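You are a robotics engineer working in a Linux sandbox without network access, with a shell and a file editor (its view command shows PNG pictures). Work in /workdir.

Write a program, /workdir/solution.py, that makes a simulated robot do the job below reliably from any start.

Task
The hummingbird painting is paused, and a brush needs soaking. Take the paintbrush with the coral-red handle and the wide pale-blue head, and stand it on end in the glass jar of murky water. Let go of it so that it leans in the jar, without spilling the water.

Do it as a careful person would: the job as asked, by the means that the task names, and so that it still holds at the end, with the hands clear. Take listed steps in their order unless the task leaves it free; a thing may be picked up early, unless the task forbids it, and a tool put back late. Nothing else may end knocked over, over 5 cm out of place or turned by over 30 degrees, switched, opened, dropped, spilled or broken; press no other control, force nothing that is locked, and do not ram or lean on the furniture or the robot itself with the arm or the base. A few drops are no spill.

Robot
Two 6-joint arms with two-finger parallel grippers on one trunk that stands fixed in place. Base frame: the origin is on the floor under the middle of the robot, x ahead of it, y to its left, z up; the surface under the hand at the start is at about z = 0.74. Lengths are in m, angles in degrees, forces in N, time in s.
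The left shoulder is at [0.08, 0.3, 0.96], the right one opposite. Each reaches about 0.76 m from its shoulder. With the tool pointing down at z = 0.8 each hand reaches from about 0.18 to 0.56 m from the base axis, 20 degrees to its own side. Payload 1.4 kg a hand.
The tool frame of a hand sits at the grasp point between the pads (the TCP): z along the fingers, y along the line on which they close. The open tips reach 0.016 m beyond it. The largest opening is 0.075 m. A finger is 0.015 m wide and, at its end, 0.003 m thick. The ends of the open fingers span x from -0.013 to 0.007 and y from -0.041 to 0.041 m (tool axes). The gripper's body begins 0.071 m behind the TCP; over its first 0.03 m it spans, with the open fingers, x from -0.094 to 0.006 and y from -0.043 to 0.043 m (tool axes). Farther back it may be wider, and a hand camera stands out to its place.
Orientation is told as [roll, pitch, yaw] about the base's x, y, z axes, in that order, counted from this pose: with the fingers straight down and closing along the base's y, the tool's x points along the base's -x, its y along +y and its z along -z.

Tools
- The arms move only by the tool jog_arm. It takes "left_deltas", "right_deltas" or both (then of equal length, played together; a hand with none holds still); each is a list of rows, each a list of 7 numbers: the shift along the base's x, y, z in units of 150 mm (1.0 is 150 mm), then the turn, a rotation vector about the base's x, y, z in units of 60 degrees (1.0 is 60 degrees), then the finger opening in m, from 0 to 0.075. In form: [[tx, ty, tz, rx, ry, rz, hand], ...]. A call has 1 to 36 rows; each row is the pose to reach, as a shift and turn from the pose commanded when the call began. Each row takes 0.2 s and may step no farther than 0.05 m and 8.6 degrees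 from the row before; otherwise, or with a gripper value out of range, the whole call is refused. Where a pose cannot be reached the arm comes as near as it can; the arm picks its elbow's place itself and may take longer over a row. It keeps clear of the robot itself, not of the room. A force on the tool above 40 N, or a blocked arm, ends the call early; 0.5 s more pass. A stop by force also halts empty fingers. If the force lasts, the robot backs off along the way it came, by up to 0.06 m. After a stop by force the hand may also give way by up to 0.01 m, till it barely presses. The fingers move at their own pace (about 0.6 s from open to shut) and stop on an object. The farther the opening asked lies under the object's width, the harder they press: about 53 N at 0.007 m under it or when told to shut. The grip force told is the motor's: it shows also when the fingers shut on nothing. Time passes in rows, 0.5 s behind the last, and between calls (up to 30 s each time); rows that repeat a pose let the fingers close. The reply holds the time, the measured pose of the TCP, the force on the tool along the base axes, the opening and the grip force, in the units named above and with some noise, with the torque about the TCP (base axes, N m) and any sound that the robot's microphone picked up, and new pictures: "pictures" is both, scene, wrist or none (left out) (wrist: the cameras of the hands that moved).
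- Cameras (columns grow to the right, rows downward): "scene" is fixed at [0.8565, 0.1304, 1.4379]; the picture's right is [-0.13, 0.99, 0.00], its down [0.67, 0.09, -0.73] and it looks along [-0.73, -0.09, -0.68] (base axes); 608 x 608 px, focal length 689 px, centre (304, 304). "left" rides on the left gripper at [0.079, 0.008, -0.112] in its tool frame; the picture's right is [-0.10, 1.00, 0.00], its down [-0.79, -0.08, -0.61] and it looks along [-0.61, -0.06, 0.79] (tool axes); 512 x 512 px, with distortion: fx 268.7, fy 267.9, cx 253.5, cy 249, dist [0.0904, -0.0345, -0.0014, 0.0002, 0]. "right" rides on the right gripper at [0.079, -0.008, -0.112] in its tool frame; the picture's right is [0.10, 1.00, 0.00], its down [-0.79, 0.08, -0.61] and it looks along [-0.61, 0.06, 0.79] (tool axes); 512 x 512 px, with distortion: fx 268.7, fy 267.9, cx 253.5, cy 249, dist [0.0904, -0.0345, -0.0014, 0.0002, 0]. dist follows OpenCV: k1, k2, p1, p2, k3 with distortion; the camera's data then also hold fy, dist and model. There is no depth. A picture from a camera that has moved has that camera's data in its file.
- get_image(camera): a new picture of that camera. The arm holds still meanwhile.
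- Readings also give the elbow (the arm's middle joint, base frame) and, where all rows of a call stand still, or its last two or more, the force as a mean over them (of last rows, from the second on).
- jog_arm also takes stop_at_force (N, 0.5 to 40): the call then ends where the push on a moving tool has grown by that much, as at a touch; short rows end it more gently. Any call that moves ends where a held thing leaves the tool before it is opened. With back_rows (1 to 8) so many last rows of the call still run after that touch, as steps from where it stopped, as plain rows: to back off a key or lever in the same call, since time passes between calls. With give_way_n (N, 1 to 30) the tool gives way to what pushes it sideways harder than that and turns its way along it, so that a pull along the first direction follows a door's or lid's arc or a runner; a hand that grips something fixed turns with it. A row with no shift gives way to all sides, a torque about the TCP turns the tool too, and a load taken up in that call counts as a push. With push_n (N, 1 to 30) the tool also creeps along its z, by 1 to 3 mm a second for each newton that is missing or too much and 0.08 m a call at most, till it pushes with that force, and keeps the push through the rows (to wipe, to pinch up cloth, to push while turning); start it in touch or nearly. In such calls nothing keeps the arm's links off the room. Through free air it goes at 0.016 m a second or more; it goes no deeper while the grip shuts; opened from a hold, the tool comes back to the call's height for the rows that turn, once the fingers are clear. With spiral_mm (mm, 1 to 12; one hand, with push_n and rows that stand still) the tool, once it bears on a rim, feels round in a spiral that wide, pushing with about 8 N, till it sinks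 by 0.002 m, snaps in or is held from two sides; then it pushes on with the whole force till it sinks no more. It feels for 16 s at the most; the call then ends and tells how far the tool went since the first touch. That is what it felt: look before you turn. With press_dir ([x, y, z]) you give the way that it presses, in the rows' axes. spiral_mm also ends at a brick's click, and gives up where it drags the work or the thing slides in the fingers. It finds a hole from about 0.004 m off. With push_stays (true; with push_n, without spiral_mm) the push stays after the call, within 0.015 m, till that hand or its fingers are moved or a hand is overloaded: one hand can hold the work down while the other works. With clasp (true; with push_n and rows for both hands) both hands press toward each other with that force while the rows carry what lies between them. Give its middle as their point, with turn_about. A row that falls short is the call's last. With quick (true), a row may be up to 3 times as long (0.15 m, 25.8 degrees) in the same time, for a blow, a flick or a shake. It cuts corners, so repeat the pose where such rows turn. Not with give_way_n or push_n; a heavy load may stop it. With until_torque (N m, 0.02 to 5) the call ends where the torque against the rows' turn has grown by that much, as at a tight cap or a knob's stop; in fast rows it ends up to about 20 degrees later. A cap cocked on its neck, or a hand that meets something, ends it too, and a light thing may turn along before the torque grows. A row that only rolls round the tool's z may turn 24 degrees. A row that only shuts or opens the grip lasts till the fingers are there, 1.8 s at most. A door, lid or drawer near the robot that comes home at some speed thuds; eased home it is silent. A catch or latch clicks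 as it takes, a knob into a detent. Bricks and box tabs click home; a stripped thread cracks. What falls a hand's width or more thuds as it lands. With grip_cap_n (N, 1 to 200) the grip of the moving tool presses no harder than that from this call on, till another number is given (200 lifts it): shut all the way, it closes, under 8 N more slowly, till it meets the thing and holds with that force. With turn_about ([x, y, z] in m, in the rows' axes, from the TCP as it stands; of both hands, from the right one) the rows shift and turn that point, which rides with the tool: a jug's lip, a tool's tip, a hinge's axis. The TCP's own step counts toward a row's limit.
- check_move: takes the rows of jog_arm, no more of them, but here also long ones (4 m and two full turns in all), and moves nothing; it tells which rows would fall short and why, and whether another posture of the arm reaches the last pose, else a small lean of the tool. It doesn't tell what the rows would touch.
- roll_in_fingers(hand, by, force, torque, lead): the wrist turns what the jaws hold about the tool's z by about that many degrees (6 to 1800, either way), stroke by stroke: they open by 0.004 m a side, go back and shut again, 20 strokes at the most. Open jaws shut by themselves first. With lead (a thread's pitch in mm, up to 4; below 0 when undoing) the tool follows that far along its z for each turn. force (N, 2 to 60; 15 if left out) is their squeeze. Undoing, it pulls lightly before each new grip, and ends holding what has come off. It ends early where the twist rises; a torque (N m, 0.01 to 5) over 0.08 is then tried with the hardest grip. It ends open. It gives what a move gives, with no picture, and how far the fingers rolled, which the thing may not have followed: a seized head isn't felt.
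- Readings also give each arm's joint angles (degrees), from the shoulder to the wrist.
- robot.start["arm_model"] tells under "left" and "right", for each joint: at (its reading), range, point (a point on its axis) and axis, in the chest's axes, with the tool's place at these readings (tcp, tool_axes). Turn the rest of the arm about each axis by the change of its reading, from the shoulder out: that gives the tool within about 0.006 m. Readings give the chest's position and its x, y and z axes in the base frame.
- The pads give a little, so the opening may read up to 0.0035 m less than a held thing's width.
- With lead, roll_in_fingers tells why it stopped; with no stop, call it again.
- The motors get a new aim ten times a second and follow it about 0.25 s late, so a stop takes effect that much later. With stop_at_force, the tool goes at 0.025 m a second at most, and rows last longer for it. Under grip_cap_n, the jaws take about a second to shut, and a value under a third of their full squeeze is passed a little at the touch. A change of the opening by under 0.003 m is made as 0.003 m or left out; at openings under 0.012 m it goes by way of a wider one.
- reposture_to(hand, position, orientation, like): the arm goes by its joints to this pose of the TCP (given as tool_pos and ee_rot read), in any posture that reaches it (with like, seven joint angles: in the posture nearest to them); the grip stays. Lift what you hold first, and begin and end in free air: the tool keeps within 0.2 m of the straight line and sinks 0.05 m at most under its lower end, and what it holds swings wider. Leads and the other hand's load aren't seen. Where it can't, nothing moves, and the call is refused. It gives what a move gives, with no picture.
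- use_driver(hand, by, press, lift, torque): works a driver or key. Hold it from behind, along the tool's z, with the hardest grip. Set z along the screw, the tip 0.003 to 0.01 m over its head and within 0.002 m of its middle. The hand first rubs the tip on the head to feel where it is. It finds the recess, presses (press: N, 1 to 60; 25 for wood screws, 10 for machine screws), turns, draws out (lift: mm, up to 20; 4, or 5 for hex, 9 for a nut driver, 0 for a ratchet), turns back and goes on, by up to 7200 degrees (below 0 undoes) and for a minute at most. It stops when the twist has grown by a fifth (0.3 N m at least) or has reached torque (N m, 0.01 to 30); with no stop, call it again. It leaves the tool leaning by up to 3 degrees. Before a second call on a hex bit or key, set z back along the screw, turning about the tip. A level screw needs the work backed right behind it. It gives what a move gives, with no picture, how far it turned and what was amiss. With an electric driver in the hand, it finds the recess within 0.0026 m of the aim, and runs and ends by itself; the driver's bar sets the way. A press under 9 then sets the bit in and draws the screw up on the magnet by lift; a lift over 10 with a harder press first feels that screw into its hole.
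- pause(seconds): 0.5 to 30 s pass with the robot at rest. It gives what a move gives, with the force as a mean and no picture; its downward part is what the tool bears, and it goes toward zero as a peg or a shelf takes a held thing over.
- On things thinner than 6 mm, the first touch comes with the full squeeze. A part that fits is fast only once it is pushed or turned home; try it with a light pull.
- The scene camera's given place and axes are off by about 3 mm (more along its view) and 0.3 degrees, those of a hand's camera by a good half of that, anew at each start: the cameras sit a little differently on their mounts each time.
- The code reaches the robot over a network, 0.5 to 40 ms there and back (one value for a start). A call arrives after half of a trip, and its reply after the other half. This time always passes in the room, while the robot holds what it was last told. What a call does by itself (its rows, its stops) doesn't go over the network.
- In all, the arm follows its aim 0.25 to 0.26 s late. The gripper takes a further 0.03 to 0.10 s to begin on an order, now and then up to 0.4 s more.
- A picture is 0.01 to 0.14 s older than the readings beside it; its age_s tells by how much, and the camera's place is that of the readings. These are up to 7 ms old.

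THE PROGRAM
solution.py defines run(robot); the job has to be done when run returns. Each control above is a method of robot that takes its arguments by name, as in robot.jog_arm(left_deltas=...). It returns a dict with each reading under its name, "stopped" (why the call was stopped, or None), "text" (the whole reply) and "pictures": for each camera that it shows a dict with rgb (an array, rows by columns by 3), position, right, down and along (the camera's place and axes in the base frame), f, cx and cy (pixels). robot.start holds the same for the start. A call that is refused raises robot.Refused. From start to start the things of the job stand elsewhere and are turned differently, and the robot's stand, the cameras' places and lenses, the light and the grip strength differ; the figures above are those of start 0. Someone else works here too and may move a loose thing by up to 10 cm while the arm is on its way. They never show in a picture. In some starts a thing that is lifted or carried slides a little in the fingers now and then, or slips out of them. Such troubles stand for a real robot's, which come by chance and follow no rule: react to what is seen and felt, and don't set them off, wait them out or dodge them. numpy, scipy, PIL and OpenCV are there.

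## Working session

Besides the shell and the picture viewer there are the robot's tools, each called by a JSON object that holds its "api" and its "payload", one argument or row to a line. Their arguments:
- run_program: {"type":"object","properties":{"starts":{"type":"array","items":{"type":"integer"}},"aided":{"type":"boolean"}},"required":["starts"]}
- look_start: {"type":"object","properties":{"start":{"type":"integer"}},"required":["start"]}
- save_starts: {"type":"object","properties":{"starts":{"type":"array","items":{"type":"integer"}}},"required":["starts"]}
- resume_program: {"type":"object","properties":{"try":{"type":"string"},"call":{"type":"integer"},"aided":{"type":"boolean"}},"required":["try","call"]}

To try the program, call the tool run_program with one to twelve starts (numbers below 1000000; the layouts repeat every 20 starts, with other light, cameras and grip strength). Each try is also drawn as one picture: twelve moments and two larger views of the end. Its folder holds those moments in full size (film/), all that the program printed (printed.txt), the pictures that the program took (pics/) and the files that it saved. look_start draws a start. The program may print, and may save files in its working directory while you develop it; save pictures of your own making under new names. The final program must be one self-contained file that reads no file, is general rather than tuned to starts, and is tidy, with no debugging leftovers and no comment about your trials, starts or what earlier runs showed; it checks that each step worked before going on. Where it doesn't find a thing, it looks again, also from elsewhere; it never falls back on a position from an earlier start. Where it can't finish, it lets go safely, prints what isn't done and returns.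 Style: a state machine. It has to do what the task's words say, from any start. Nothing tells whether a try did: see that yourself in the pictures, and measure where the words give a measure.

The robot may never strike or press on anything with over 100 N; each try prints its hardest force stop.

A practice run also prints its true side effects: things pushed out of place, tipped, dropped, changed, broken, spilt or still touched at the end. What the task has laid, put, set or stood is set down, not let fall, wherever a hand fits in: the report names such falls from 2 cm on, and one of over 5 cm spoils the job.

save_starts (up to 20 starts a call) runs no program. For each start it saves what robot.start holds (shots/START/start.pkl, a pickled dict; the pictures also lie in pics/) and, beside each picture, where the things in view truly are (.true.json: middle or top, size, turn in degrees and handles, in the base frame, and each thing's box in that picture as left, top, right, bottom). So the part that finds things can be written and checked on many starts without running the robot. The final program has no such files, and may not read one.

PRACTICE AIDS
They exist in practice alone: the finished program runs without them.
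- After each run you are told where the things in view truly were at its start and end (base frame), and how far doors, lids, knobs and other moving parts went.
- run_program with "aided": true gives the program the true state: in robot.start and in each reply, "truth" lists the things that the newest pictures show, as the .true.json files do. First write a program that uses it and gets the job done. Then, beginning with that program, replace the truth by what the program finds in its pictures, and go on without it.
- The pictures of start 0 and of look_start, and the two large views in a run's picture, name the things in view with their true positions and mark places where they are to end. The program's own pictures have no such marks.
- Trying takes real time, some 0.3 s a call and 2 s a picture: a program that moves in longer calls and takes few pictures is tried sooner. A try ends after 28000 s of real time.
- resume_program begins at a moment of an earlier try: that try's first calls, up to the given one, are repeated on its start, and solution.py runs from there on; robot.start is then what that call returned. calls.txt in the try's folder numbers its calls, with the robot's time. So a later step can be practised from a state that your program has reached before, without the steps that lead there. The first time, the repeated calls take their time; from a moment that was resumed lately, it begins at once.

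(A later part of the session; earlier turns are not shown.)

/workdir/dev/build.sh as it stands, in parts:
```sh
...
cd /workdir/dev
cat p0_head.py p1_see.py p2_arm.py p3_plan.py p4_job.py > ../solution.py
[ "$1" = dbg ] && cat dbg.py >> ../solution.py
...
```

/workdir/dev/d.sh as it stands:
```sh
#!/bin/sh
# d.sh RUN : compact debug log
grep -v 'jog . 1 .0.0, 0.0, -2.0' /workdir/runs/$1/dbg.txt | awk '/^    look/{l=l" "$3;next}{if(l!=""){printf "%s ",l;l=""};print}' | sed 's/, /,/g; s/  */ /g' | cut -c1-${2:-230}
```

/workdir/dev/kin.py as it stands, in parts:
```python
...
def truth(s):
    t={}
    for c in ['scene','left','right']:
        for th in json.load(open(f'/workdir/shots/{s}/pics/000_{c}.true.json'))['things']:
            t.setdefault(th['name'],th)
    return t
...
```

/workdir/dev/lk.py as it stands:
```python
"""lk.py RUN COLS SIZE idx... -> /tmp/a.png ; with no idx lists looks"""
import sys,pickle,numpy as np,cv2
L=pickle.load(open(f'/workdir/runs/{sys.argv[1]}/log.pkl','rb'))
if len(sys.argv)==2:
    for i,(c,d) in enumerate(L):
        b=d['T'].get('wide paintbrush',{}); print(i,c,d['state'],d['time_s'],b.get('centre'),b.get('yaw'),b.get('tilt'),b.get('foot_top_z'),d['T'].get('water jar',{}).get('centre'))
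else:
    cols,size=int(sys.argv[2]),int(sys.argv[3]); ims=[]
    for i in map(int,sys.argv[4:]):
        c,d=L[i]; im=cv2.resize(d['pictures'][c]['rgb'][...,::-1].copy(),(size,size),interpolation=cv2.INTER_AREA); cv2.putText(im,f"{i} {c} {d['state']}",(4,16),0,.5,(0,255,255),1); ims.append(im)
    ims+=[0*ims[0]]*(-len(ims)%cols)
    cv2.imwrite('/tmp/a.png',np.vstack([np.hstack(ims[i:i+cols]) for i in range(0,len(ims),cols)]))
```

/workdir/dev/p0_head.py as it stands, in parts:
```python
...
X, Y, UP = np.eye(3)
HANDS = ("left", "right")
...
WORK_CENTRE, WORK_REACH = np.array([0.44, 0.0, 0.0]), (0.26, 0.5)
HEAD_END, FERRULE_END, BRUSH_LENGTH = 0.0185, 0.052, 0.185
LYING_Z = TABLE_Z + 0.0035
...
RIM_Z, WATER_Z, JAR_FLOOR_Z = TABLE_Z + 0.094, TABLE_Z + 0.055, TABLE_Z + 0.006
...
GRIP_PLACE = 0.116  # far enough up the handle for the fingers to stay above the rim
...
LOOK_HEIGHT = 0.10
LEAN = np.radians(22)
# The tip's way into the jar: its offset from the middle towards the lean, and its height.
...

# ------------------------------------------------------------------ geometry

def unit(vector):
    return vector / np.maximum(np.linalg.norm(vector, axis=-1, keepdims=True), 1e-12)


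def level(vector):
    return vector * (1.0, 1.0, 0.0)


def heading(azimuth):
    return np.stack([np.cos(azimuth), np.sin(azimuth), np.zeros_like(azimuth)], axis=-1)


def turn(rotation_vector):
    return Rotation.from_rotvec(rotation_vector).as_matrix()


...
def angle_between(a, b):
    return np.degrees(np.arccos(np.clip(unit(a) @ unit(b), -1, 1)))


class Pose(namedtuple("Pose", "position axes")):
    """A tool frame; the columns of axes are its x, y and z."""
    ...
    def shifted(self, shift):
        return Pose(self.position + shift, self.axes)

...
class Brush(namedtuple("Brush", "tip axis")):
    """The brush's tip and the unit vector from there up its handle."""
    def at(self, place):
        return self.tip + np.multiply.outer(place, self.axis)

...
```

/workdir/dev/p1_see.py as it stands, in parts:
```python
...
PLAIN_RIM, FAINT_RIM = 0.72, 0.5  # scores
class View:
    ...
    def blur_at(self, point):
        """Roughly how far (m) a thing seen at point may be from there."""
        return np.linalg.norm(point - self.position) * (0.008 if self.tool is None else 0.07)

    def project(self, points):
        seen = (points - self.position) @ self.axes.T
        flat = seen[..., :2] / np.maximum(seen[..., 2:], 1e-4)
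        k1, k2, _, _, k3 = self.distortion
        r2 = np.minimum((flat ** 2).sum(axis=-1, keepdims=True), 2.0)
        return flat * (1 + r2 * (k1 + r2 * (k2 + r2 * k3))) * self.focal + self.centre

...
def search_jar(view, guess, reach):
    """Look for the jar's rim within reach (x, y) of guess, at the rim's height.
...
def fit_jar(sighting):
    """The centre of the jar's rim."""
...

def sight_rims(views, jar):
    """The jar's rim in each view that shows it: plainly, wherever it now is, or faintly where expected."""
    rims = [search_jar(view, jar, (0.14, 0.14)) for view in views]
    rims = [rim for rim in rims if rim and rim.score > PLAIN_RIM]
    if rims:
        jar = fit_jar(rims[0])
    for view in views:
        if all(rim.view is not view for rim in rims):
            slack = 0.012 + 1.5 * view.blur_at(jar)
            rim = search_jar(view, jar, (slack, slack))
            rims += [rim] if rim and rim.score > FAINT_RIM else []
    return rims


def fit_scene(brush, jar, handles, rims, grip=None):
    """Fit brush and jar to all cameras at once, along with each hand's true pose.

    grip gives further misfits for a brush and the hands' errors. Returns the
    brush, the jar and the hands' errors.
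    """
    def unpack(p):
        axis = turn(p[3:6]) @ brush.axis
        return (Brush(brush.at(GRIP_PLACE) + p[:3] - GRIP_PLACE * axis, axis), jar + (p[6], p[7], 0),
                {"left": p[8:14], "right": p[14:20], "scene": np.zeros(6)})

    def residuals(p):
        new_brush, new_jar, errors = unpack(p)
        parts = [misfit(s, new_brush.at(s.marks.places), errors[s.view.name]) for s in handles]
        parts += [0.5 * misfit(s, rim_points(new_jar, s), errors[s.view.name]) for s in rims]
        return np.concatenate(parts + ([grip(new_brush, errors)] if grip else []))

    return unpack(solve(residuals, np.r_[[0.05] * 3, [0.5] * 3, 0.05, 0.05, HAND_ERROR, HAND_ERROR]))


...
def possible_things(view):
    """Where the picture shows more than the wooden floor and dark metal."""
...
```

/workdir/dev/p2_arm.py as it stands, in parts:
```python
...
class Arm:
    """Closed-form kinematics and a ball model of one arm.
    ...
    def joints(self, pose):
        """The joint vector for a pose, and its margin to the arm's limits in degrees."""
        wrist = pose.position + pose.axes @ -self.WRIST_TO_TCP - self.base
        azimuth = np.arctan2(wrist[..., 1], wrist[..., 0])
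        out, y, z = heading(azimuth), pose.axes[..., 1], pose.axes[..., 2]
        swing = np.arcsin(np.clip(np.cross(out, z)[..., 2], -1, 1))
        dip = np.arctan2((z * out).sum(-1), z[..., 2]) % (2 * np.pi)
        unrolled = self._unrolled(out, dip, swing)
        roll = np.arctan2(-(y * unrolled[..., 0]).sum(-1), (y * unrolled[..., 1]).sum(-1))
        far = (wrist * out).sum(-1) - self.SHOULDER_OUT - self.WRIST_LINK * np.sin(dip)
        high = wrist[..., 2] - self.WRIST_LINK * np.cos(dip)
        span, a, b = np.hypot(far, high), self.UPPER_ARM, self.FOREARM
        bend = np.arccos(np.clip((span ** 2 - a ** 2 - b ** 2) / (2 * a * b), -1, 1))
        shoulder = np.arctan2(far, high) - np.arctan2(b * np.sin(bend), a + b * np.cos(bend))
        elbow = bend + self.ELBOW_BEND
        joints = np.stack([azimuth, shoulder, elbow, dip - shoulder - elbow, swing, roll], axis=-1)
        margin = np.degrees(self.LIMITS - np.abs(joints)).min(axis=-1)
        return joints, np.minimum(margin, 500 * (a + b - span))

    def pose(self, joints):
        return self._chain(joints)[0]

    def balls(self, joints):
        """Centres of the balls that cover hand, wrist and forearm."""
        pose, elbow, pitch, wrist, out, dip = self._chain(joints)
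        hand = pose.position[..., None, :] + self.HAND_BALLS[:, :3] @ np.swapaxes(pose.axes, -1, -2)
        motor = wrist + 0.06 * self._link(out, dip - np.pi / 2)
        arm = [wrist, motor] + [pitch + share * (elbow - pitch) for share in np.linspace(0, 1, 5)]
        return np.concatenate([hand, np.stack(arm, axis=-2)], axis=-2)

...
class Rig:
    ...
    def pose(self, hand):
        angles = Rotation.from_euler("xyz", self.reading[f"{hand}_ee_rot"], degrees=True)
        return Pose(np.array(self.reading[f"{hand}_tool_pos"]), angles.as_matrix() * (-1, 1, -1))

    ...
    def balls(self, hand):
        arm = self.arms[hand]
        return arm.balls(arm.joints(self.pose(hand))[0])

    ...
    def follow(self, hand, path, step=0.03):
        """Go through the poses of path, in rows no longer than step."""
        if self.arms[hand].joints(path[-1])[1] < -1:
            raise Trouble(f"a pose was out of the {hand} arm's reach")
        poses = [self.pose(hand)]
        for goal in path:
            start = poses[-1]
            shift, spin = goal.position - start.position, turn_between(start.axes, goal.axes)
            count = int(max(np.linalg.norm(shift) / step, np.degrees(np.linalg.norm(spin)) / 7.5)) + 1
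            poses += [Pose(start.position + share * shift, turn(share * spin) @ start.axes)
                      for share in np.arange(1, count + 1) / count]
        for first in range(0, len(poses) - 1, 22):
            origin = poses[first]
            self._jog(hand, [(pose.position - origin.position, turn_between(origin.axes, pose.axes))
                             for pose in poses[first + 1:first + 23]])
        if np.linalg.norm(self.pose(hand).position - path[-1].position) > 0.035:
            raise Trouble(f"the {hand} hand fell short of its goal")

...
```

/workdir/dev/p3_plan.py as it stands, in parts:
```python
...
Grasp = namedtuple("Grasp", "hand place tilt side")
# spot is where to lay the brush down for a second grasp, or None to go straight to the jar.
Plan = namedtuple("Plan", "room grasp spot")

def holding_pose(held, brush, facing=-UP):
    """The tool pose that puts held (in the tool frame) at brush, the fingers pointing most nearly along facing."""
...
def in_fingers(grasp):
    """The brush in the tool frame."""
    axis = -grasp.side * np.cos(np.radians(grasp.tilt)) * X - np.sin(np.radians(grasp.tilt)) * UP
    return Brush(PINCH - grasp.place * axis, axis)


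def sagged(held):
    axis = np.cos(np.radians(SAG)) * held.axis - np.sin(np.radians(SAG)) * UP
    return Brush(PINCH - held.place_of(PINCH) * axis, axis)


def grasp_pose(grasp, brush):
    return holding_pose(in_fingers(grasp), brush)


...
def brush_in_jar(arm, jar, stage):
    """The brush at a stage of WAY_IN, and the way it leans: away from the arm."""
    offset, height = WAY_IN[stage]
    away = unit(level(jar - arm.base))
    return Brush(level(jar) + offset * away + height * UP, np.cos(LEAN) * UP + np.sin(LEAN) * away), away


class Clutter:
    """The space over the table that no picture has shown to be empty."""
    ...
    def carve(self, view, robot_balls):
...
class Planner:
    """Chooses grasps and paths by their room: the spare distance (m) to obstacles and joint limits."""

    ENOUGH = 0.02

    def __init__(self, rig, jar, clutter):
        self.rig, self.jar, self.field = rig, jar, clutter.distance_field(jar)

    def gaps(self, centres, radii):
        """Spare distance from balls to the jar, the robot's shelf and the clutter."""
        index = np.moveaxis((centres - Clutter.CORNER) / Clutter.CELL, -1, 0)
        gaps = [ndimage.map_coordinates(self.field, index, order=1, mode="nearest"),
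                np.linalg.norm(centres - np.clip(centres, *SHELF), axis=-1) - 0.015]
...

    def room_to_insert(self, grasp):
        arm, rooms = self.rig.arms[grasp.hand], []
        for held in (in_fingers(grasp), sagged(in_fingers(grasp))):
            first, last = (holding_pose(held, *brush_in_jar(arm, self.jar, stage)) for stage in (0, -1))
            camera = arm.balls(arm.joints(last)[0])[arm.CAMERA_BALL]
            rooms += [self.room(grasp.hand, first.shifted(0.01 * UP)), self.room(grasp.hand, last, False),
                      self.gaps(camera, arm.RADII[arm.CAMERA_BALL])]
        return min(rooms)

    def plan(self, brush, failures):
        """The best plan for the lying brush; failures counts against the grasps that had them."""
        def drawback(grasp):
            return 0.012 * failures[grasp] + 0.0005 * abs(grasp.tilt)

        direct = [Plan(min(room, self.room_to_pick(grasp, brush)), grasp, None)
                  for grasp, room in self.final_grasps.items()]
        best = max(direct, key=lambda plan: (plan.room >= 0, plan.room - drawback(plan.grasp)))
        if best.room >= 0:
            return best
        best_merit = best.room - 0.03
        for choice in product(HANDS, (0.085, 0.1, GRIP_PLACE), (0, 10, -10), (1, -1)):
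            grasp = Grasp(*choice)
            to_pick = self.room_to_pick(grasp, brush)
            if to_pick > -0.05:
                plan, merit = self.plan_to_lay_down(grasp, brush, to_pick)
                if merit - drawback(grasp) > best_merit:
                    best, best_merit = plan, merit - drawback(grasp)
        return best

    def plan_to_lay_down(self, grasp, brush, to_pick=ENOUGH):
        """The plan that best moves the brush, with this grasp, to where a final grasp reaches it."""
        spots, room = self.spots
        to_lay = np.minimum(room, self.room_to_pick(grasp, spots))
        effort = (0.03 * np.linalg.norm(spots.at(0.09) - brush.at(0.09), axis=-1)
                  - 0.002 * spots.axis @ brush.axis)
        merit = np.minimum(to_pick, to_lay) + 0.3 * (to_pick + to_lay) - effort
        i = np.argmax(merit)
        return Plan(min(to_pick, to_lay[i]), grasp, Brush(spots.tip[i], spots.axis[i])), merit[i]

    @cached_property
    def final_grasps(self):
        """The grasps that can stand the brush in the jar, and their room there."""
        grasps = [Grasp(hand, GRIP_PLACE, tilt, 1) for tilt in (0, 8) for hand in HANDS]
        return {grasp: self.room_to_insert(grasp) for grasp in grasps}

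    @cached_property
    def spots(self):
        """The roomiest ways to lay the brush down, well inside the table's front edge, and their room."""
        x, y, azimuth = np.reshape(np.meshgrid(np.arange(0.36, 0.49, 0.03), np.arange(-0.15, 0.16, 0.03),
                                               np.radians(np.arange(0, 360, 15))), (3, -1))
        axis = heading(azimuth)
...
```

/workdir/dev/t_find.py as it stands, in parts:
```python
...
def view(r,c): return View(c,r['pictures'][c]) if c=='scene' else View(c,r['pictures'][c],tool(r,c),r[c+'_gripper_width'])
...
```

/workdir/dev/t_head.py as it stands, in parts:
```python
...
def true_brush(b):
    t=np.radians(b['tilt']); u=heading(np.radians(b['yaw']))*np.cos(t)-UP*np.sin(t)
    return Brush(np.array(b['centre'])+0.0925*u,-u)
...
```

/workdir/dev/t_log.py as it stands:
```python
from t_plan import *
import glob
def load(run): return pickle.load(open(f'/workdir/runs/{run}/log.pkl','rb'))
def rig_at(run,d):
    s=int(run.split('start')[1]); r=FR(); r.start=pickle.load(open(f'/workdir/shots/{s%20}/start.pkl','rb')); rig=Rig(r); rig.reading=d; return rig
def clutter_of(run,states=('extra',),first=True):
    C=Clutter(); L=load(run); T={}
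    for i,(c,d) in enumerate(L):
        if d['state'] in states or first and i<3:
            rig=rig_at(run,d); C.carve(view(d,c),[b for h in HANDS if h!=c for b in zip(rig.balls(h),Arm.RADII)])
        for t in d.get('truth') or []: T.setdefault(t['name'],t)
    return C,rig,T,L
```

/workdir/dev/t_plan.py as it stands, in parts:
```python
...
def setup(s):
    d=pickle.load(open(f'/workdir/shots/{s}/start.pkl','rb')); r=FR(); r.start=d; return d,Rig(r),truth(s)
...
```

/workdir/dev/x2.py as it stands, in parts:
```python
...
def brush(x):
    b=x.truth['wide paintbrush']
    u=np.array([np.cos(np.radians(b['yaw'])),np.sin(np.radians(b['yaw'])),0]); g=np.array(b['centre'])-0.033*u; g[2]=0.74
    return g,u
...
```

```bash
cd /workdir/dev && cat > t11.py <<'E'
from t_log import *
rows=[]
for run in sorted(glob.glob('/workdir/runs/00[78]*')):
    run=run.split('/')[-1]; L=load(run); rig=rig_at(run,L[0][1])
    for i,(c,d) in enumerate(L):
        if d['state'] in('approach','straddle') and d['job']['grasp']:
            g=Grasp(*d['job']['grasp']); B=Brush(*d['job']['brush']); rig.reading=d; p=rig.pose(g.hand); a=rig.arms[g.hand]
            q=grasp_pose(g,B); e=angle_between(p.axes[:,2],q.axes[:,2]); j,m=a.joints(Pose(p.position,q.axes))
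            bend=j[2]-a.ELBOW_BEND; slack=a.UPPER_ARM+a.FOREARM-np.sqrt(a.UPPER_ARM**2+a.FOREARM**2+2*a.UPPER_ARM*a.FOREARM*np.cos(bend))
            rows.append((slack*1000,e,m,run,i))
rows.sort(); A=np.array([r[:3] for r in rows])
for lo,hi in((0,10),(10,15),(15,20),(20,25),(25,30),(30,40),(40,50),(50,70),(70,100),(100,400)):
    k=(A[:,0]>=lo)&(A[:,0]<hi)
    if k.any(): print(lo,hi,k.sum(),'tilt err med %.1f p90 %.1f max %.1f'%tuple(np.percentile(A[k,1],[50,90,100])))
print([(round(r[0]),round(r[1],1),r[3][4:],r[4]) for r in rows if r[1]>2.5])
E
python3 t11.py; cd ..; sh dev/d.sh 008_start7 330 | grep -B3 '#44 lying' | head -3; sh dev/d.sh 008_start2 250 | grep -B4 -A8 'follow_jar' | grep -v jog
```

```text
0 10 8 tilt err med 3.4 p90 6.5 max 7.2
10 15 7 tilt err med 0.2 p90 1.3 max 2.4
15 20 4 tilt err med 0.3 p90 1.4 max 1.8
20 25 5 tilt err med 1.2 p90 1.5 max 1.6
25 30 6 tilt err med 0.3 p90 0.5 max 0.5
30 40 16 tilt err med 0.3 p90 0.7 max 0.7
40 50 23 tilt err med 0.5 p90 5.8 max 7.3
50 70 42 tilt err med 0.3 p90 0.6 max 1.5
70 100 71 tilt err med 0.4 p90 1.4 max 1.8
100 400 51 tilt err med 0.4 p90 1.1 max 1.7
[(0, np.float64(4.5), 'start7', 61), (0, np.float64(5.3), 'start7', 91), (0, np.float64(6.3), 'start7', 107), (0, np.float64(7.2), 'start7', 77), (44, np.float64(6.9), 'start7', 109), (46, np.float64(6.9), 'start7', 63), (46, np.float64(7.3), 'start7', 93)]
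 jog l 22 [45.9,-163.0,-22.5] t 220.0 [403.8,107.8,980.0] [-13.3,-8.9,13.9] F [-5.2,2.1,-2.0] w 0.0321 
 jog l 22 [-21.4,-185.9,-91.2] t 224.9 [385.1,-80.2,891.7] [-2.6,1.2,51.3] F [-7.2,8.9,-1.6] w 0.0321 
 jog l 6 [-17.9,-34.8,-29.7] t 226.7 [367.2,-117.5,861.8] [0.1,0.0,60.0] F [-2.9,2.3,0.9] w 0.0321 
== take_watch ('left',0.116,0,1) None 
== insert ('left',0.116,0,1) None 
 #20 #21 #22 == follow_jar ('left',0.116,0,1) None 
== carry ('left',0.116,0,1) None 
== take_watch ('left',0.116,0,1) None 
== insert ('left',0.116,0,1) None 
```

```bash
cd /workdir/dev
cat > t12.py <<'E'
from t_log import *
# rim sightings in all insert/carry looks: score and error against truth
for run in sorted(glob.glob('/workdir/runs/00[78]*')):
    run=run.split('/')[-1]; L=load(run); out=[]
    for i,(c,d) in enumerate(L):
        if d['state'] in('insert','carry') and c!=d['job']['grasp'][0]:
            J=level(np.array(d['T']['water jar']['centre']))+RIM_Z*UP; v=view(d,c); s=search_jar(v,J,(.14,.14))
            out.append('%s%d:%.2f/%.0f'%(c[0],i,s.score,1000*np.linalg.norm(s.thing-J)) if s else c[0]+'-')
    print(run[4:],' '.join(out[:12]))
E
python3 t12.py; python3 lk.py 008_start2 3 450 19 20 22
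```

```text
start0 s15:0.86/2 l16:0.69/121 s18:0.87/3 l19:0.61/121 s21:0.86/3 l22:0.66/124 s24:0.82/3 l25:0.57/42 s27:0.82/3 l28:0.58/44
start1 s33:0.71/7 r35:0.88/38 s36:0.70/7 r38:0.88/38 s39:0.72/9 r41:0.89/38 s42:0.71/9 r44:0.89/38 s45:0.71/9 r47:0.89/38 s48:0.69/7 r50:0.89/38
start4 s8:0.94/5 l9:0.83/43 s11:0.94/5 l12:0.81/44 s14:0.86/5 l15:0.85/43 s17:0.91/5 l18:0.82/43 s20:0.88/5 l21:0.75/44
start6 s16:0.82/2 r18:0.79/8 s19:0.88/2 r21:0.80/8 s22:0.87/4 r24:0.78/8 s25:0.82/2 r27:0.77/8 s28:0.83/4 r30:0.75/8
start1 s39:0.59/129 s40:0.70/7 r42:0.88/38 s43:0.70/7 r45:0.88/38 s46:0.70/7 r48:0.86/38 s49:0.65/7 r51:0.88/38 s52:0.62/9 r54:0.87/38
start10 
start11 s19:0.87/3 s20:0.83/3 l21:0.61/28 s23:0.76/3 l24:0.62/28 s26:0.77/4 l27:0.59/30 s29:0.69/3 l30:0.62/28
start12 s16:0.91/3 s17:0.91/3 l18:0.81/29 s20:0.89/3 l21:0.83/29 s23:0.88/3 l24:0.74/29 s26:0.84/3 l27:0.74/29
start2 s19:0.90/10 s20:0.90/10 r22:0.88/59 s23:0.90/10 s24:0.90/10 r26:0.86/52 s27:0.90/10 r29:0.87/52 s30:0.87/9 r32:0.85/52 s33:0.87/10 r35:0.83/52
start3 s15:0.94/2 s16:0.94/2 r18:0.86/17 s19:0.92/2 r21:0.82/18 s22:0.89/2 r24:0.82/18 s25:0.86/2 r27:0.77/18
start5 s16:0.92/7 s17:0.88/7 r19:0.82/22 s20:0.89/7 r22:0.85/22 s23:0.90/7 r25:0.80/22 s26:0.88/7 r28:0.77/22 s29:0.86/7 r31:0.78/22 s32:0.77/7
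start7 s129:0.87/6 s130:0.86/5 r132:0.90/34 s133:0.87/6 r135:0.91/36 s136:0.85/5 r138:0.89/36 s139:0.84/6 r141:0.88/36 s142:0.82/5 r144:0.88/36
start8 s34:0.91/5 s35:0.91/5 r37:0.92/5 s38:0.91/5 r40:0.93/5 s41:0.90/5 r43:0.88/7 s44:0.89/5 r46:0.88/5 s47:0.88/5 r49:0.87/5
start9 s26:0.91/16 s27:0.60/15 r29:0.70/22 s30:0.61/15 r32:0.68/23 s33:0.91/16 r35:0.85/32 s36:0.91/16 r38:0.85/32 s39:0.89/16 r41:0.82/30 s42:0.87/16
```

View /tmp/a.png

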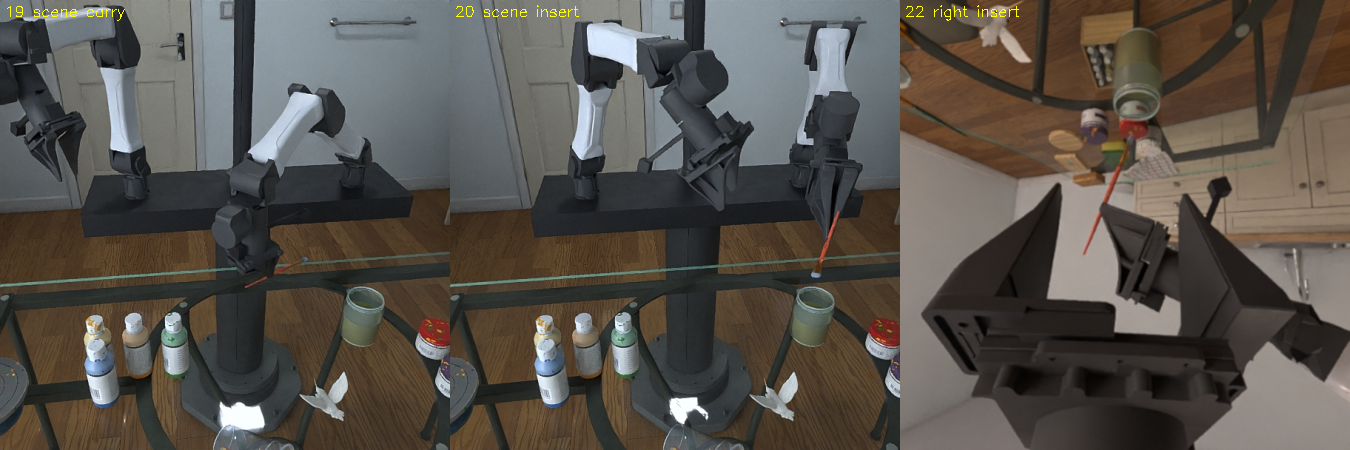

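```bash
cd /workdir/dev && python3 - <<'E'
p=open('p1_see.py').read()
old=p[p.index('def sight_rims'):p.index('def fit_scene')]
p=p.replace(old,'''def find_moved_jar(views, jar):
    """The jar's new place, if the first view that shows it plainly has it well away from jar."""
    for view in views:
        rim = search_jar(view, jar, (0.14, 0.14))
        if rim and rim.score > PLAIN_RIM:
            seen = fit_jar(rim)
            return seen if np.linalg.norm(seen - jar) > 0.015 + 1.2 * view.blur_at(jar) else None
    return None


def sight_rims(views, jar):
    """The jar's rim in each view that shows it, if only faintly, where it is expected."""
    rims = [search_jar(view, jar, [0.012 + 2 * view.blur_at(jar)] * 2) for view in views]
    return [rim for rim in rims if rim and rim.score > FAINT_RIM]


''')
open('p1_see.py','w').write(p)

p=open('p0_head.py').read()
old=p[p.index('LEAN = np'):p.index('# ------------------------------------------------------------------ geometry')]
p=p.replace(old,'''# The brush's way into the jar: the tip's offset from the middle, its height, and the lean in degrees.
WAY_IN = ((0.002, RIM_Z + 0.045, 12), (0.002, RIM_Z + 0.015, 12), (-0.001, RIM_Z - 0.02, 17),
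          (-0.007, RIM_Z - 0.048, 22), (-0.017, JAR_FLOOR_Z + 0.004, 22))


''')
open('p0_head.py','w').write(p)

p=open('p2_arm.py').read()
p=p.replace('''        """The joint vector for a pose, and its margin to the arm's limits in degrees."""''','''        """The joint vector for a pose, and its margin to the limits in degrees (or 4 mm of reach)."""''')
p=p.replace("500 * (a + b - span)","250 * (a + b - span)").replace("joints(path[-1])[1] < -1:","joints(path[-1])[1] < 1:")
open('p2_arm.py','w').write(p)

p=open('p3_plan.py').read()
p=p.replace('''    offset, height = WAY_IN[stage]
    away = unit(level(jar - arm.base))
    return Brush(level(jar) + offset * away + height * UP, np.cos(LEAN) * UP + np.sin(LEAN) * away), away''','''    offset, height, lean = WAY_IN[stage]
    away = unit(level(jar - arm.base))
    axis = np.cos(np.radians(lean)) * UP + np.sin(np.radians(lean)) * away
    return Brush(level(jar) + offset * away + height * UP, axis), away''')
open('p3_plan.py','w').write(p)
E
cat > t10.py <<'E'
from t_log import *
for s in range(20):
    d,rig,T=setup(s); jar=level(np.array(T['water jar']['centre']))+RIM_Z*UP; out=''
    for hand in HANDS:
        g=Grasp(hand,GRIP_PLACE,0,1); arm=rig.arms[g.hand]; out+=' | '+g.hand[0]
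        for held in (in_fingers(g),sagged(in_fingers(g))):
            out+='  '+''.join('%4.0f'%arm.joints(holding_pose(held,*brush_in_jar(arm,jar,s)).shifted(.01*UP))[1] for s in range(5))
    print('%2d'%s,jar[:2],out)
E
python3 t10.py
```

```text
 0 [ 0.475 -0.09 ]  | l    38  41  38  35  39    15  18  15  12  17 | r    44  40  42  45  41    36  41  39  36  42
 1 [0.516 0.122]  | l    50  46  49  51  45    31  36  33  30  36 | r    26  28  26  23  26     3   6   3  -1   4
 2 [0.519 0.154]  | l    48  44  47  49  44    33  37  35  32  38 | r    20  22  20  17  20    -2   1  -3  -6  -2
 3 [0.501 0.138]  | l    45  41  44  46  42    35  40  38  35  41 | r    26  28  26  23  26     3   6   3  -1   4
 4 [0.48  0.016]  | l    53  50  52  51  47    28  32  29  26  32 | r    48  51  49  46  49    24  28  25  22  27
 5 [0.5   0.192]  | l    41  38  40  42  38    39  43  41  39  44 | r    17  19  16  13  17    -6  -3  -6 -10  -5
 6 [0.602 0.148]  | l    40  42  40  37  41    16  20  17  13  18 | r     7   9   6   3   6   -15 -13 -16 -20 -16
 7 [0.536 0.021]  | l    42  45  43  40  44    18  22  19  16  21 | r    37  40  37  34  38    14  17  14  11  16
 8 [0.598 0.162]  | l    42  44  42  39  43    18  21  18  15  20 | r     5   7   4   1   4   -17 -14 -18 -22 -17
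 9 [0.527 0.153]  | l    50  46  49  51  45    31  36  33  30  36 | r    19  21  18  15  19    -3  -0  -4  -8  -3
10 [0.593 0.128]  | l    41  43  41  38  42    17  20  17  14  19 | r    11  13  10   7  11   -11  -8 -12 -15 -11
11 [ 0.465 -0.068]  | l    44  46  44  41  45    19  23  20  17  22 | r    44  41  43  45  41    36  40  38  36  41
12 [0.418 0.045]  | l    38  34  36  39  34    41  46  44  42  48 | r    51  48  50  53  46    30  34  32  29  34
13 [ 0.518 -0.016]  | l    41  44  41  39  43    17  21  18  15  20 | r    45  48  46  43  47    21  25  22  19  24
14 [0.491 0.134]  | l    43  40  42  44  40    37  41  39  37  42 | r    29  31  28  25  29     5   9   5   2   7
15 [ 0.488 -0.052]  | l    42  45  42  39  43    18  22  19  15  20 | r    51  47  50  53  46    30  35  32  29  35
16 [0.562 0.202]  | l    52  50  52  50  48    27  31  28  25  31 | r     5   7   4   1   4   -17 -14 -18 -22 -17
17 [0.493 0.169]  | l    41  37  39  42  37    39  43  41  39  45 | r    22  24  21  18  22    -1   2  -1  -5   0
18 [0.493 0.062]  | l    51  47  50  53  46    31  35  32  29  35 | r    40  42  39  37  41    16  19  16  13  18
19 [0.477 0.011]  | l    53  50  52  51  47    28  32  29  26  32 | r    50  51  50  47  49    25  29  26  23  29
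```

```bash
cd /workdir && for r in 008_start1 008_start2 008_start3 008_start5 008_start7 008_start8 008_start9 008_start11 008_start12; do echo "$r: $(python3 dev/lk.py $r | grep -m1 carry | cut -d' ' -f5-11) :: $(sh dev/d.sh $r 400 | grep -m1 '== carry' | cut -c9-30) $(sh dev/d.sh $r 400 | grep 'fit B.* st ' | sed 's/.* st \([0-9]\) place \([0-9]*\) tilt \([-0-9]*\) ERR tip \([^ ]*\).*/\1:\2,\3\4/' | tr '\n' ' ')"; done
```

```text
008_start1: [0.419, -0.034, 0.787] 33.0 2 [0.782, 0.791] ::  ('left',0.116,0,1) No 0:119,0[-3.0,-6.3,2.1] 0:119,1[-2.9,-4.0,1.7] 1:119,1[-3.2,-4.2,2.5] 2:119,1[-2.7,-5.4,1.0] 3:119,1[-2.1,-3.8,1.2] 
008_start2: [0.358, 0.021, 0.788] 119.0 1 [0.783, 0.794] ::  ('left',0.116,0,1) No 0:119,1[1.0,-0.1,-0.8] 0:119,1[1.1,-0.3,-1.2] 1:118,2[0.7,-0.6,-1.9] 2:118,1[0.2,0.1,-2.1] 3:118,1[1.1,0.1,0.7] 
008_start3: [0.343, -0.068, 0.786] 29.0 2 [0.782, 0.79] ::  ('left',0.116,0,1) No 0:118,1[0.2,-1.8,-1.3] 1:118,1[1.3,-2.2,-1.4] 2:118,1[0.4,-1.9,-1.6] 3:118,1[0.4,-2.8,-2.4] 
008_start5: [0.355, -0.065, 0.785] 38.0 6 [0.78, 0.79] ::  ('left',0.116,0,1) No 0:120,2[1.1,0.7,-1.3] 0:120,3[-3.3,-2.8,0.8] 1:121,2[-0.8,1.1,-1.0] 2:121,4[-0.5,-6.8,-0.8] 2:120,4[-1.5,-8.4,0.5] 3:120,4[-1.7,-6.4,-0.2] 
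008_start7: [0.361, -0.126, 0.777] -122.0 22 [0.739, 0.814] ::  ('left',0.116,0,1) No 0:116,15[2.6,2.4,-2.2] 0:116,16[1.8,4.7,-1.1] 1:116,16[0.2,2.9,-2.7] 2:116,16[0.1,3.4,-4.0] 3:116,16[-0.4,2.2,-3.1] 
008_start8: [0.352, 0.032, 0.791] 30.0 1 [0.787, 0.796] ::  ('left',0.116,0,1) No 0:114,4[0.6,-0.6,-2.2] 0:114,5[1.2,-1.0,-2.3] 1:113,5[-0.4,-0.8,-2.0] 2:113,5[-0.9,-0.6,-2.8] 3:114,2[-3.3,0.1,-1.8] 
008_start9: [0.418, -0.011, 0.774] 24.0 22 [0.737, 0.812] ::  ('left',0.116,0,1) No 0:119,21[2.4,-3.7,1.7] 0:120,21[-1.8,-3.9,2.2] 1:120,22[-1.3,-1.9,0.8] 2:120,22[-3.5,-4.0,1.4] 3:120,21[-3.0,-3.1,-0.5] 
008_start11: [0.357, -0.156, 0.793] -40.0 1 [0.788, 0.798] ::  ('right',0.116,0,1) N 0:118,1[-3.1,1.8,-0.6] 1:118,1[-4.3,2.8,-0.5] 2:117,1[-3.0,1.7,-3.0] 3:117,1[-4.3,3.9,-2.3] 
008_start12: [0.36, -0.121, 0.794] -48.0 0 [0.791, 0.798] ::  ('right',0.116,0,1) N 0:117,3[0.8,-1.5,-1.8] 1:117,4[2.1,-0.6,-2.8] 2:118,3[0.2,-0.4,-3.4] 3:117,4[2.3,-1.2,-3.0] 
```

```bash
cd /workdir/dev && python3 - <<'E'
p=open('p3_plan.py').read()
old=p[p.index('    def room_to_insert(self, grasp):'):p.index('    def plan_to_lay_down')]
p=p.replace(old,'''    def room_to_insert(self, grasp):
        arm, rooms = self.rig.arms[grasp.hand], []
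        for held in (in_fingers(grasp), sagged(in_fingers(grasp))):
            poses = [holding_pose(held, *brush_in_jar(arm, self.jar, stage)) for stage in range(len(WAY_IN))]
            camera = arm.balls(arm.joints(poses[-1])[0])[arm.CAMERA_BALL]
            rooms += [self.room(grasp.hand, pose, obstacles=pose is poses[0]) for pose in poses]
            rooms.append(self.gaps(camera, arm.RADII[arm.CAMERA_BALL]))
        return min(rooms)

    def plan(self, brush, failures):
        """The best plan for the lying brush. A grasp is trusted less for each of its failures."""
        def room_to_pick(grasp):
            return self.room_to_pick(grasp, brush) - 0.012 * failures[grasp]

        direct = [Plan(min(room, room_to_pick(grasp)), brush, grasp, None)
                  for grasp, room in self.final_grasps.items()]
        best = max(direct, key=lambda plan: (plan.room >= 0, plan.room - 0.0005 * plan.grasp.tilt))
        if best.room >= 0:
            return best
        options = [(best.room - 0.015, best)]
        for choice in product(HANDS, (0.06, 0.085, 0.1, GRIP_PLACE, 0.14, 0.16), (0, 12, -12, 25, -25), (1, -1)):
            grasp = Grasp(*choice)
            if (to_pick := room_to_pick(grasp)) > best.room:
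                awkwardness = 0.0003 * abs(grasp.tilt) + 0.15 * abs(grasp.place - BALANCE_PLACE)
                merit, plan = self.plan_to_lay_down(grasp, brush, to_pick)
                options.append((merit - awkwardness, plan))
        return max(options, key=lambda option: option[0])[1]

''')
p=p.replace('''        """The plan that best moves the brush, with this grasp, to where a final grasp reaches it."""''','''        """The merit and plan of the best way to move the brush, with this grasp, to where a final one reaches it."""''')
p=p.replace("return Plan(min(to_pick, to_lay[i]), grasp, Brush(spots.tip[i], spots.axis[i])), merit[i]","return merit[i], Plan(min(to_pick, to_lay[i]), brush, grasp, Brush(spots.tip[i], spots.axis[i]))")
p=p.replace('"Plan", "room grasp spot"','"Plan", "room brush grasp spot"')
old=p[p.index('        """The grasps that can stand'):p.index('    @cached_property\n    def spots')]
p=p.replace(old,'''        """The grasps that can stand the brush in the jar, and their room there.

        As no plan changes how tight it is at the jar, the best of them counts as roomy if it will do at all.
        """
        grasps = [Grasp(hand, GRIP_PLACE, tilt, 1) for tilt in (0, 8) for hand in HANDS]
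        rooms = np.array([self.room_to_insert(grasp) for grasp in grasps])
        return dict(zip(grasps, rooms + (self.ENOUGH - rooms.max() if rooms.max() > self.TOO_TIGHT else 0)))

''')
p=p.replace("    ENOUGH = 0.02\n","    ENOUGH, TOO_TIGHT = 0.02, -0.02\n")
open('p3_plan.py','w').write(p)
p=open('p0_head.py').read()
p=p.replace("HEAD_END, FERRULE_END, BRUSH_LENGTH = 0.0185, 0.052, 0.185","HEAD_END, FERRULE_END, BALANCE_PLACE, BRUSH_LENGTH = 0.0185, 0.052, 0.085, 0.185")
open('p0_head.py','w').write(p)
E
cat > t_mc.py <<'E'
from t_log import *
from multiprocessing import Pool
def solids(T):
    S=[]
    for n,t in T.items():
        c,z=np.array(t['centre']),t['size']
        if n.startswith('bottle of'): S+=[(c,.023,.847),(c,.0135,.866)]
        elif n.startswith('pot of'): S.append((c,z[0]/2,.793))
        elif n=='water jar': S.append((c,.038,.835))
        elif 'hummingbird' in n and c[2]<.77: S.append((c,.04,.788))
    return S
def true_gap(S,centres,radii):
    return min((np.hypot(np.maximum(np.linalg.norm(level(centres-c),axis=-1)-r,0),np.maximum(centres[...,2]-top,0))-radii).min() for c,r,top in S)
def one(run):
    C,rig,T,L=clutter_of(run); s=int(run.split('start')[1]); T0=truth(s%20); T={**T,**T0}
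    jar=level(np.array(T['water jar']['centre']))+RIM_Z*UP; P=Planner(rig,jar,C); S=solids(T); B0=true_brush(T0['wide paintbrush']); rng=np.random.default_rng(s); out=[]
    while len(out)<N:
        ax=turn(UP*rng.normal(0,.1))@B0.axis; B=Brush(B0.at(.0925)+heading(np.float64(rng.uniform(0,6.283)))*rng.uniform(.05,.1)*(len(out)>0)-.0925*ax,ax)
        pts=B.at(np.linspace(0,.185,12))
        if true_gap(S,pts,.004)<.008 or pts[:,0].min()<.2: continue
        p=P.plan(B,Counter()); arm=rig.arms[p.grasp.hand]; q=grasp_pose(p.grasp,B)
        g=min(true_gap(S,arm.balls(arm.joints(q.shifted(h*UP))[0]),arm.RADII) for h in(0,.03,.06,.1))
        nxt=P.plan(p.spot,Counter()) if p.spot else p
        out.append((run[9:],B.at(.0925)[:2].round(2).tolist(),round(1000*p.room),round(1000*g),round(float(arm.joints(q)[1])),tuple(p.grasp),bool(p.spot),round(1000*nxt.room),bool(nxt.spot)))
    return out
N=int(sys.argv[1])
if __name__=='__main__':
    runs=[r.split('/')[-1] for pat in sys.argv[2:] for r in sorted(glob.glob('/workdir/runs/'+pat))]
    with Pool() as pool: R=pool.map(one,runs)
    for o in R: print(o[0], 'relay %d/%d'%(sum(x[6] for x in o),len(o)))
    A=[x for o in R for x in o]; room=np.array([x[2] for x in A]); gap=np.array([x[3] for x in A])
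    print('room<0',(room<0).mean(),'<-10',(room<-10).mean(),'<-20',(room<-20).mean(),'true gap<10',(gap<10).mean(),'second relay',np.mean([x[8] for x in A]))
    print(Counter(x[5][1:3] for x in A if x[6]))
    for x in A:
        if x[2]<-8 or x[3]<12: print(x)
E
nproc; time python3 t_mc.py 40 '008*'
```

```text
2multiprocessing.pool.RemoteTraceback: 
"""
Traceback (most recent call last):
  File "/workdir/dev/t_mc.py", line 16, in one
    jar=level(np.array(T['water jar']['centre']))+RIM_Z*UP; P=Planner(rig,jar,C); S=solids(T); B0=true_brush(T0['wide paintbrush']); rng=np.random.default_rng(s); out=[]
                                                                                    ~~~~~~^^^
  File "/workdir/dev/t_mc.py", line 6, in solids
    c,z=np.array(t['centre']),t['size']
                              ~^^^^^^^^
KeyError: 'size'
"""

The above exception was the direct cause of the following exception:

Traceback (most recent call last):
  File "/workdir/dev/t_mc.py", line 29, in <module>
    with Pool() as pool: R=pool.map(one,runs)
                           ~~~~~~~~^^^^^^^^^^
KeyError: 'size'

real	0m2.022s
user	0m2.207s
sys	0m0.633s
```

```bash
cd /workdir/dev && sed -i "s/c,z=np.array(t\['centre'\]),t\['size'\]/c,z=np.array(t.get('centre',[0,0,0])),t.get('size')/" t_mc.py && export OMP_NUM_THREADS=1 && time python3 t_mc.py 30 '008*'
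```

```text
('1', [0.51, -0.04], 12, 73, 17, ('right', 0.085, 25, -1), True, 19, False) relay 30/30
('10', [0.38, -0.01], 13, 99, 17, ('left', 0.116, 0, 1), False, 13, False) relay 9/30
('11', [0.31, -0.05], 12, 46, 13, ('left', 0.1, 0, 1), True, 20, False) relay 19/30
('12', [0.31, -0.22], 12, 35, 47, ('right', 0.085, 0, -1), True, 20, False) relay 22/30
('2', [0.46, -0.24], 12, 25, 20, ('right', 0.085, 0, 1), True, 19, False) relay 30/30
('3', [0.29, 0.0], 12, 110, 33, ('left', 0.085, 0, -1), True, 20, False) relay 10/30
('5', [0.34, -0.08], 11, 128, 36, ('right', 0.085, 0, -1), True, 19, False) relay 21/30
('7', [0.42, -0.14], 11, 43, 23, ('right', 0.116, 0, 1), False, 11, False) relay 9/30
('8', [0.36, 0.03], 12, 156, 21, ('left', 0.085, 0, -1), True, 20, False) relay 30/30
('9', [0.43, -0.15], 11, 43, 25, ('right', 0.085, 0, -1), True, 19, False) relay 30/30
room<0 0.02666666666666667 <-10 0.0 <-20 0.0 true gap<10 0.03 second relay 0.0
Counter({(0.085, 0): 114, (0.085, 12): 16, (0.1, 0): 16, (0.116, 0): 12, (0.16, 25): 11, (0.085, -12): 11, (0.085, 25): 8, (0.1, 12): 7, (0.06, 0): 4, (0.1, 25): 2, (0.14, 25): 2, (0.16, 12): 2, (0.116, 12): 2, (0.085, -25): 1, (0.16, 0): 1, (0.06, 12): 1})
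('2', [0.52, -0.22], -6, -23, 16, ('right', 0.1, 0, 1), True, 20, False)
('2', [0.51, -0.21], 12, -4, 13, ('right', 0.116, 12, 1), True, 20, False)
('2', [0.52, -0.26], 2, -23, 18, ('right', 0.16, 12, 1), True, 17, False)
('2', [0.51, -0.21], 12, -5, 13, ('right', 0.116, 0, 1), True, 20, False)
('2', [0.52, -0.24], -5, -23, 18, ('right', 0.085, 0, 1), True, 20, False)
('2', [0.52, -0.22], -5, -23, 18, ('right', 0.1, 0, 1), True, 20, False)
('7', [0.51, -0.18], 0, 10, 10, ('right', 0.1, 0, 1), True, 11, False)
('9', [0.52, -0.1], -2, -2, 11, ('right', 0.085, 12, -1), True, 19, False)
('9', [0.44, -0.23], 12, 11, 14, ('right', 0.1, 12, 1), True, 20, False)
('9', [0.45, -0.23], 12, 5, 12, ('right', 0.116, 12, 1), True, 20, False)
('9', [0.44, -0.23], 12, 8, 19, ('right', 0.116, 0, 1), True, 19, False)
real	1m21.023s
user	1m56.867s
sys	0m1.167s
```

```bash
cd /workdir/dev && cat > t_cl.py <<'E'
from t_log import *
def pxx(p): return (int((0.5-p[1])*450),int((0.8-p[0])*450))
ims=[]
for run in sys.argv[1:]:
    C,rig,T,L=clutter_of(run); T={**T,**truth(int(run.split('start')[1])%20)}; jar=level(np.array(T['water jar']['centre']))+RIM_Z*UP; P=Planner(rig,jar,C)
    im=np.full((250,480,3),255,np.uint8); F=P.field==0; H=np.where(F.any(2),F.shape[2]-np.argmax(F[...,::-1],2),0)
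    for i,j in zip(*np.nonzero(H)): cv2.circle(im,pxx(C.cells[i,j,0]),4,(int(240-28*H[i,j]),)*3,-1)
    for n,th in T.items():
        if n.startswith(('bottle of','pot of','water','bare')): cv2.circle(im,pxx(th['centre']),int(th['size'][0]*225),(0,0,255),1)
    cv2.putText(im,run,(150,240),0,.6,(255,0,255),1); cv2.rectangle(im,(0,0),(479,249),(0,0,0)); ims.append(im)
ims+=[0*ims[0]]*(-len(ims)%3)
cv2.imwrite('/tmp/a.png',np.vstack([np.hstack(ims[i:i+3]) for i in range(0,len(ims),3)]))
E
python3 t_cl.py 008_start1 008_start2 008_start3 008_start5 008_start7 008_start8 008_start9 008_start11 008_start12
```

```text
(no output)
```

View /tmp/a.png

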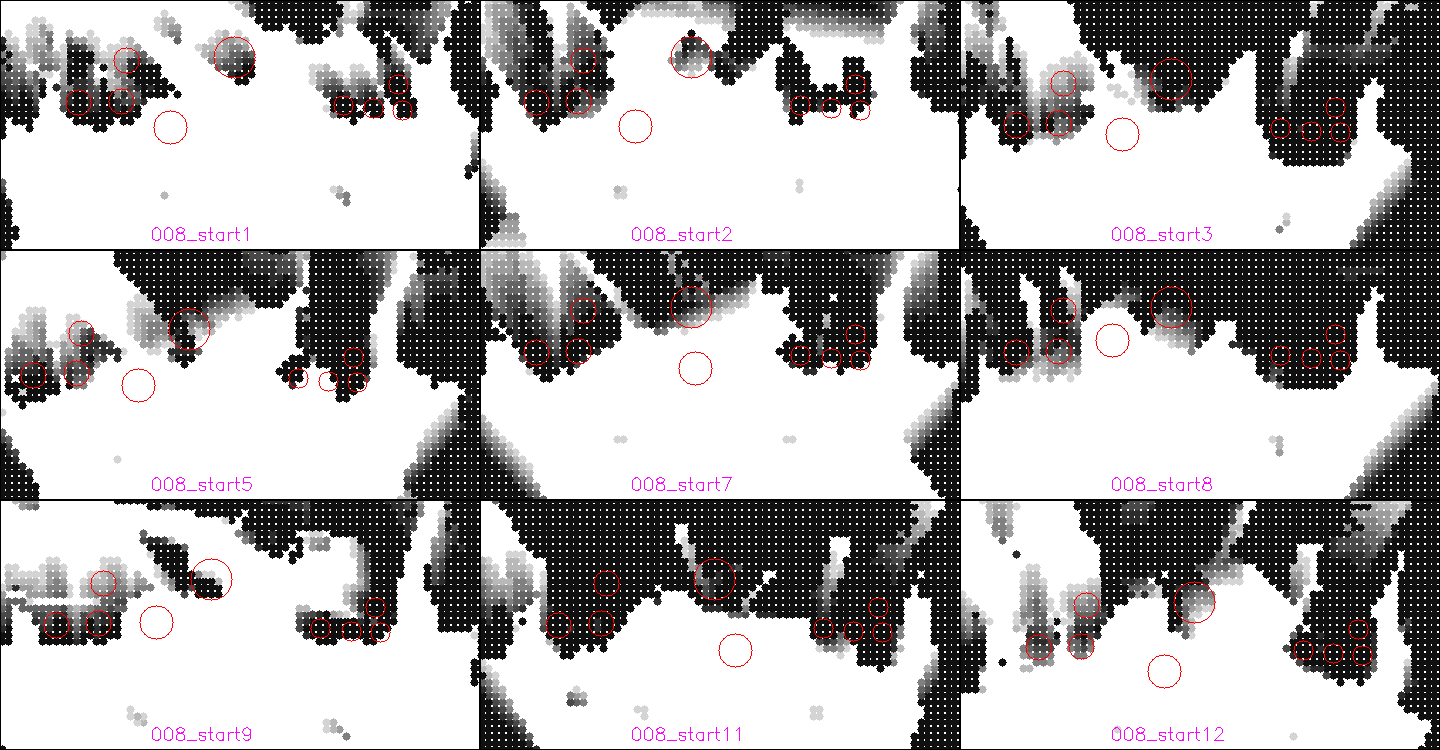

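```bash
cd /workdir/dev && cat > t_cl2.py <<'E'
from t_mc import *
bad=[]
for run in sorted(glob.glob('/workdir/runs/008*')):
    run=run.split('/')[-1]; C,rig,T,L=clutter_of(run); T={**T,**truth(int(run.split('start')[1])%20)}
    inside=np.zeros(C.SHAPE,bool)
    for c,r,top in solids(T):
        if r<.036: inside|=(np.linalg.norm(level(C.cells-c),axis=-1)<r)&(C.cells[...,2]<top)
    line=run[4:]+' n=%d'%inside.sum()
    for i,(c,d) in enumerate(L):
        if d['state']=='extra' or i<3:
            K=Clutter(); rig=rig_at(run,d); v=view(d,c); K.carve(v,[b for h in HANDS if h!=c for b in zip(rig.balls(h),Arm.RADII)]); n=(K.empty&inside).sum()
            if n>2: line+=' %s%d:%d'%(c[0],i,n); bad.append((n,v,C.cells[K.empty&inside]))
    print(line)
bad.sort(key=lambda b:-b[0]); ims=[]
for n,v,cells in bad[:6]:
    im=v.rgb[...,::-1].copy(); m=possible_things(v); e=m^ndimage.binary_erosion(m); im[e]=(0,255,255)
    px=v.project(cells)
    for p in px: cv2.circle(im,p.astype(int),1,(255,0,255),-1)
    c=np.clip(np.median(px,0).astype(int),110,im.shape[0]-110); ims.append(cv2.resize(im[c[1]-110:c[1]+110,c[0]-110:c[0]+110],(440,440)))
cv2.imwrite('/tmp/a.png',np.vstack([np.hstack(ims[:3]),np.hstack(ims[3:])]))
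E
python3 t_cl2.py 0
```

```text
start1 n=341 s58:4 l59:3 s64:20
start10 n=329 s0:20 s238:20 l239:20
start11 n=329
start12 n=324 s38:3
start2 n=306 r47:30 r53:16
start3 n=317 l35:4
start5 n=356 r2:5 r43:57 l48:4
start7 n=306 l1:11 r150:9 l152:3 r156:9
start8 n=306
start9 n=317 l49:5 r50:15
```

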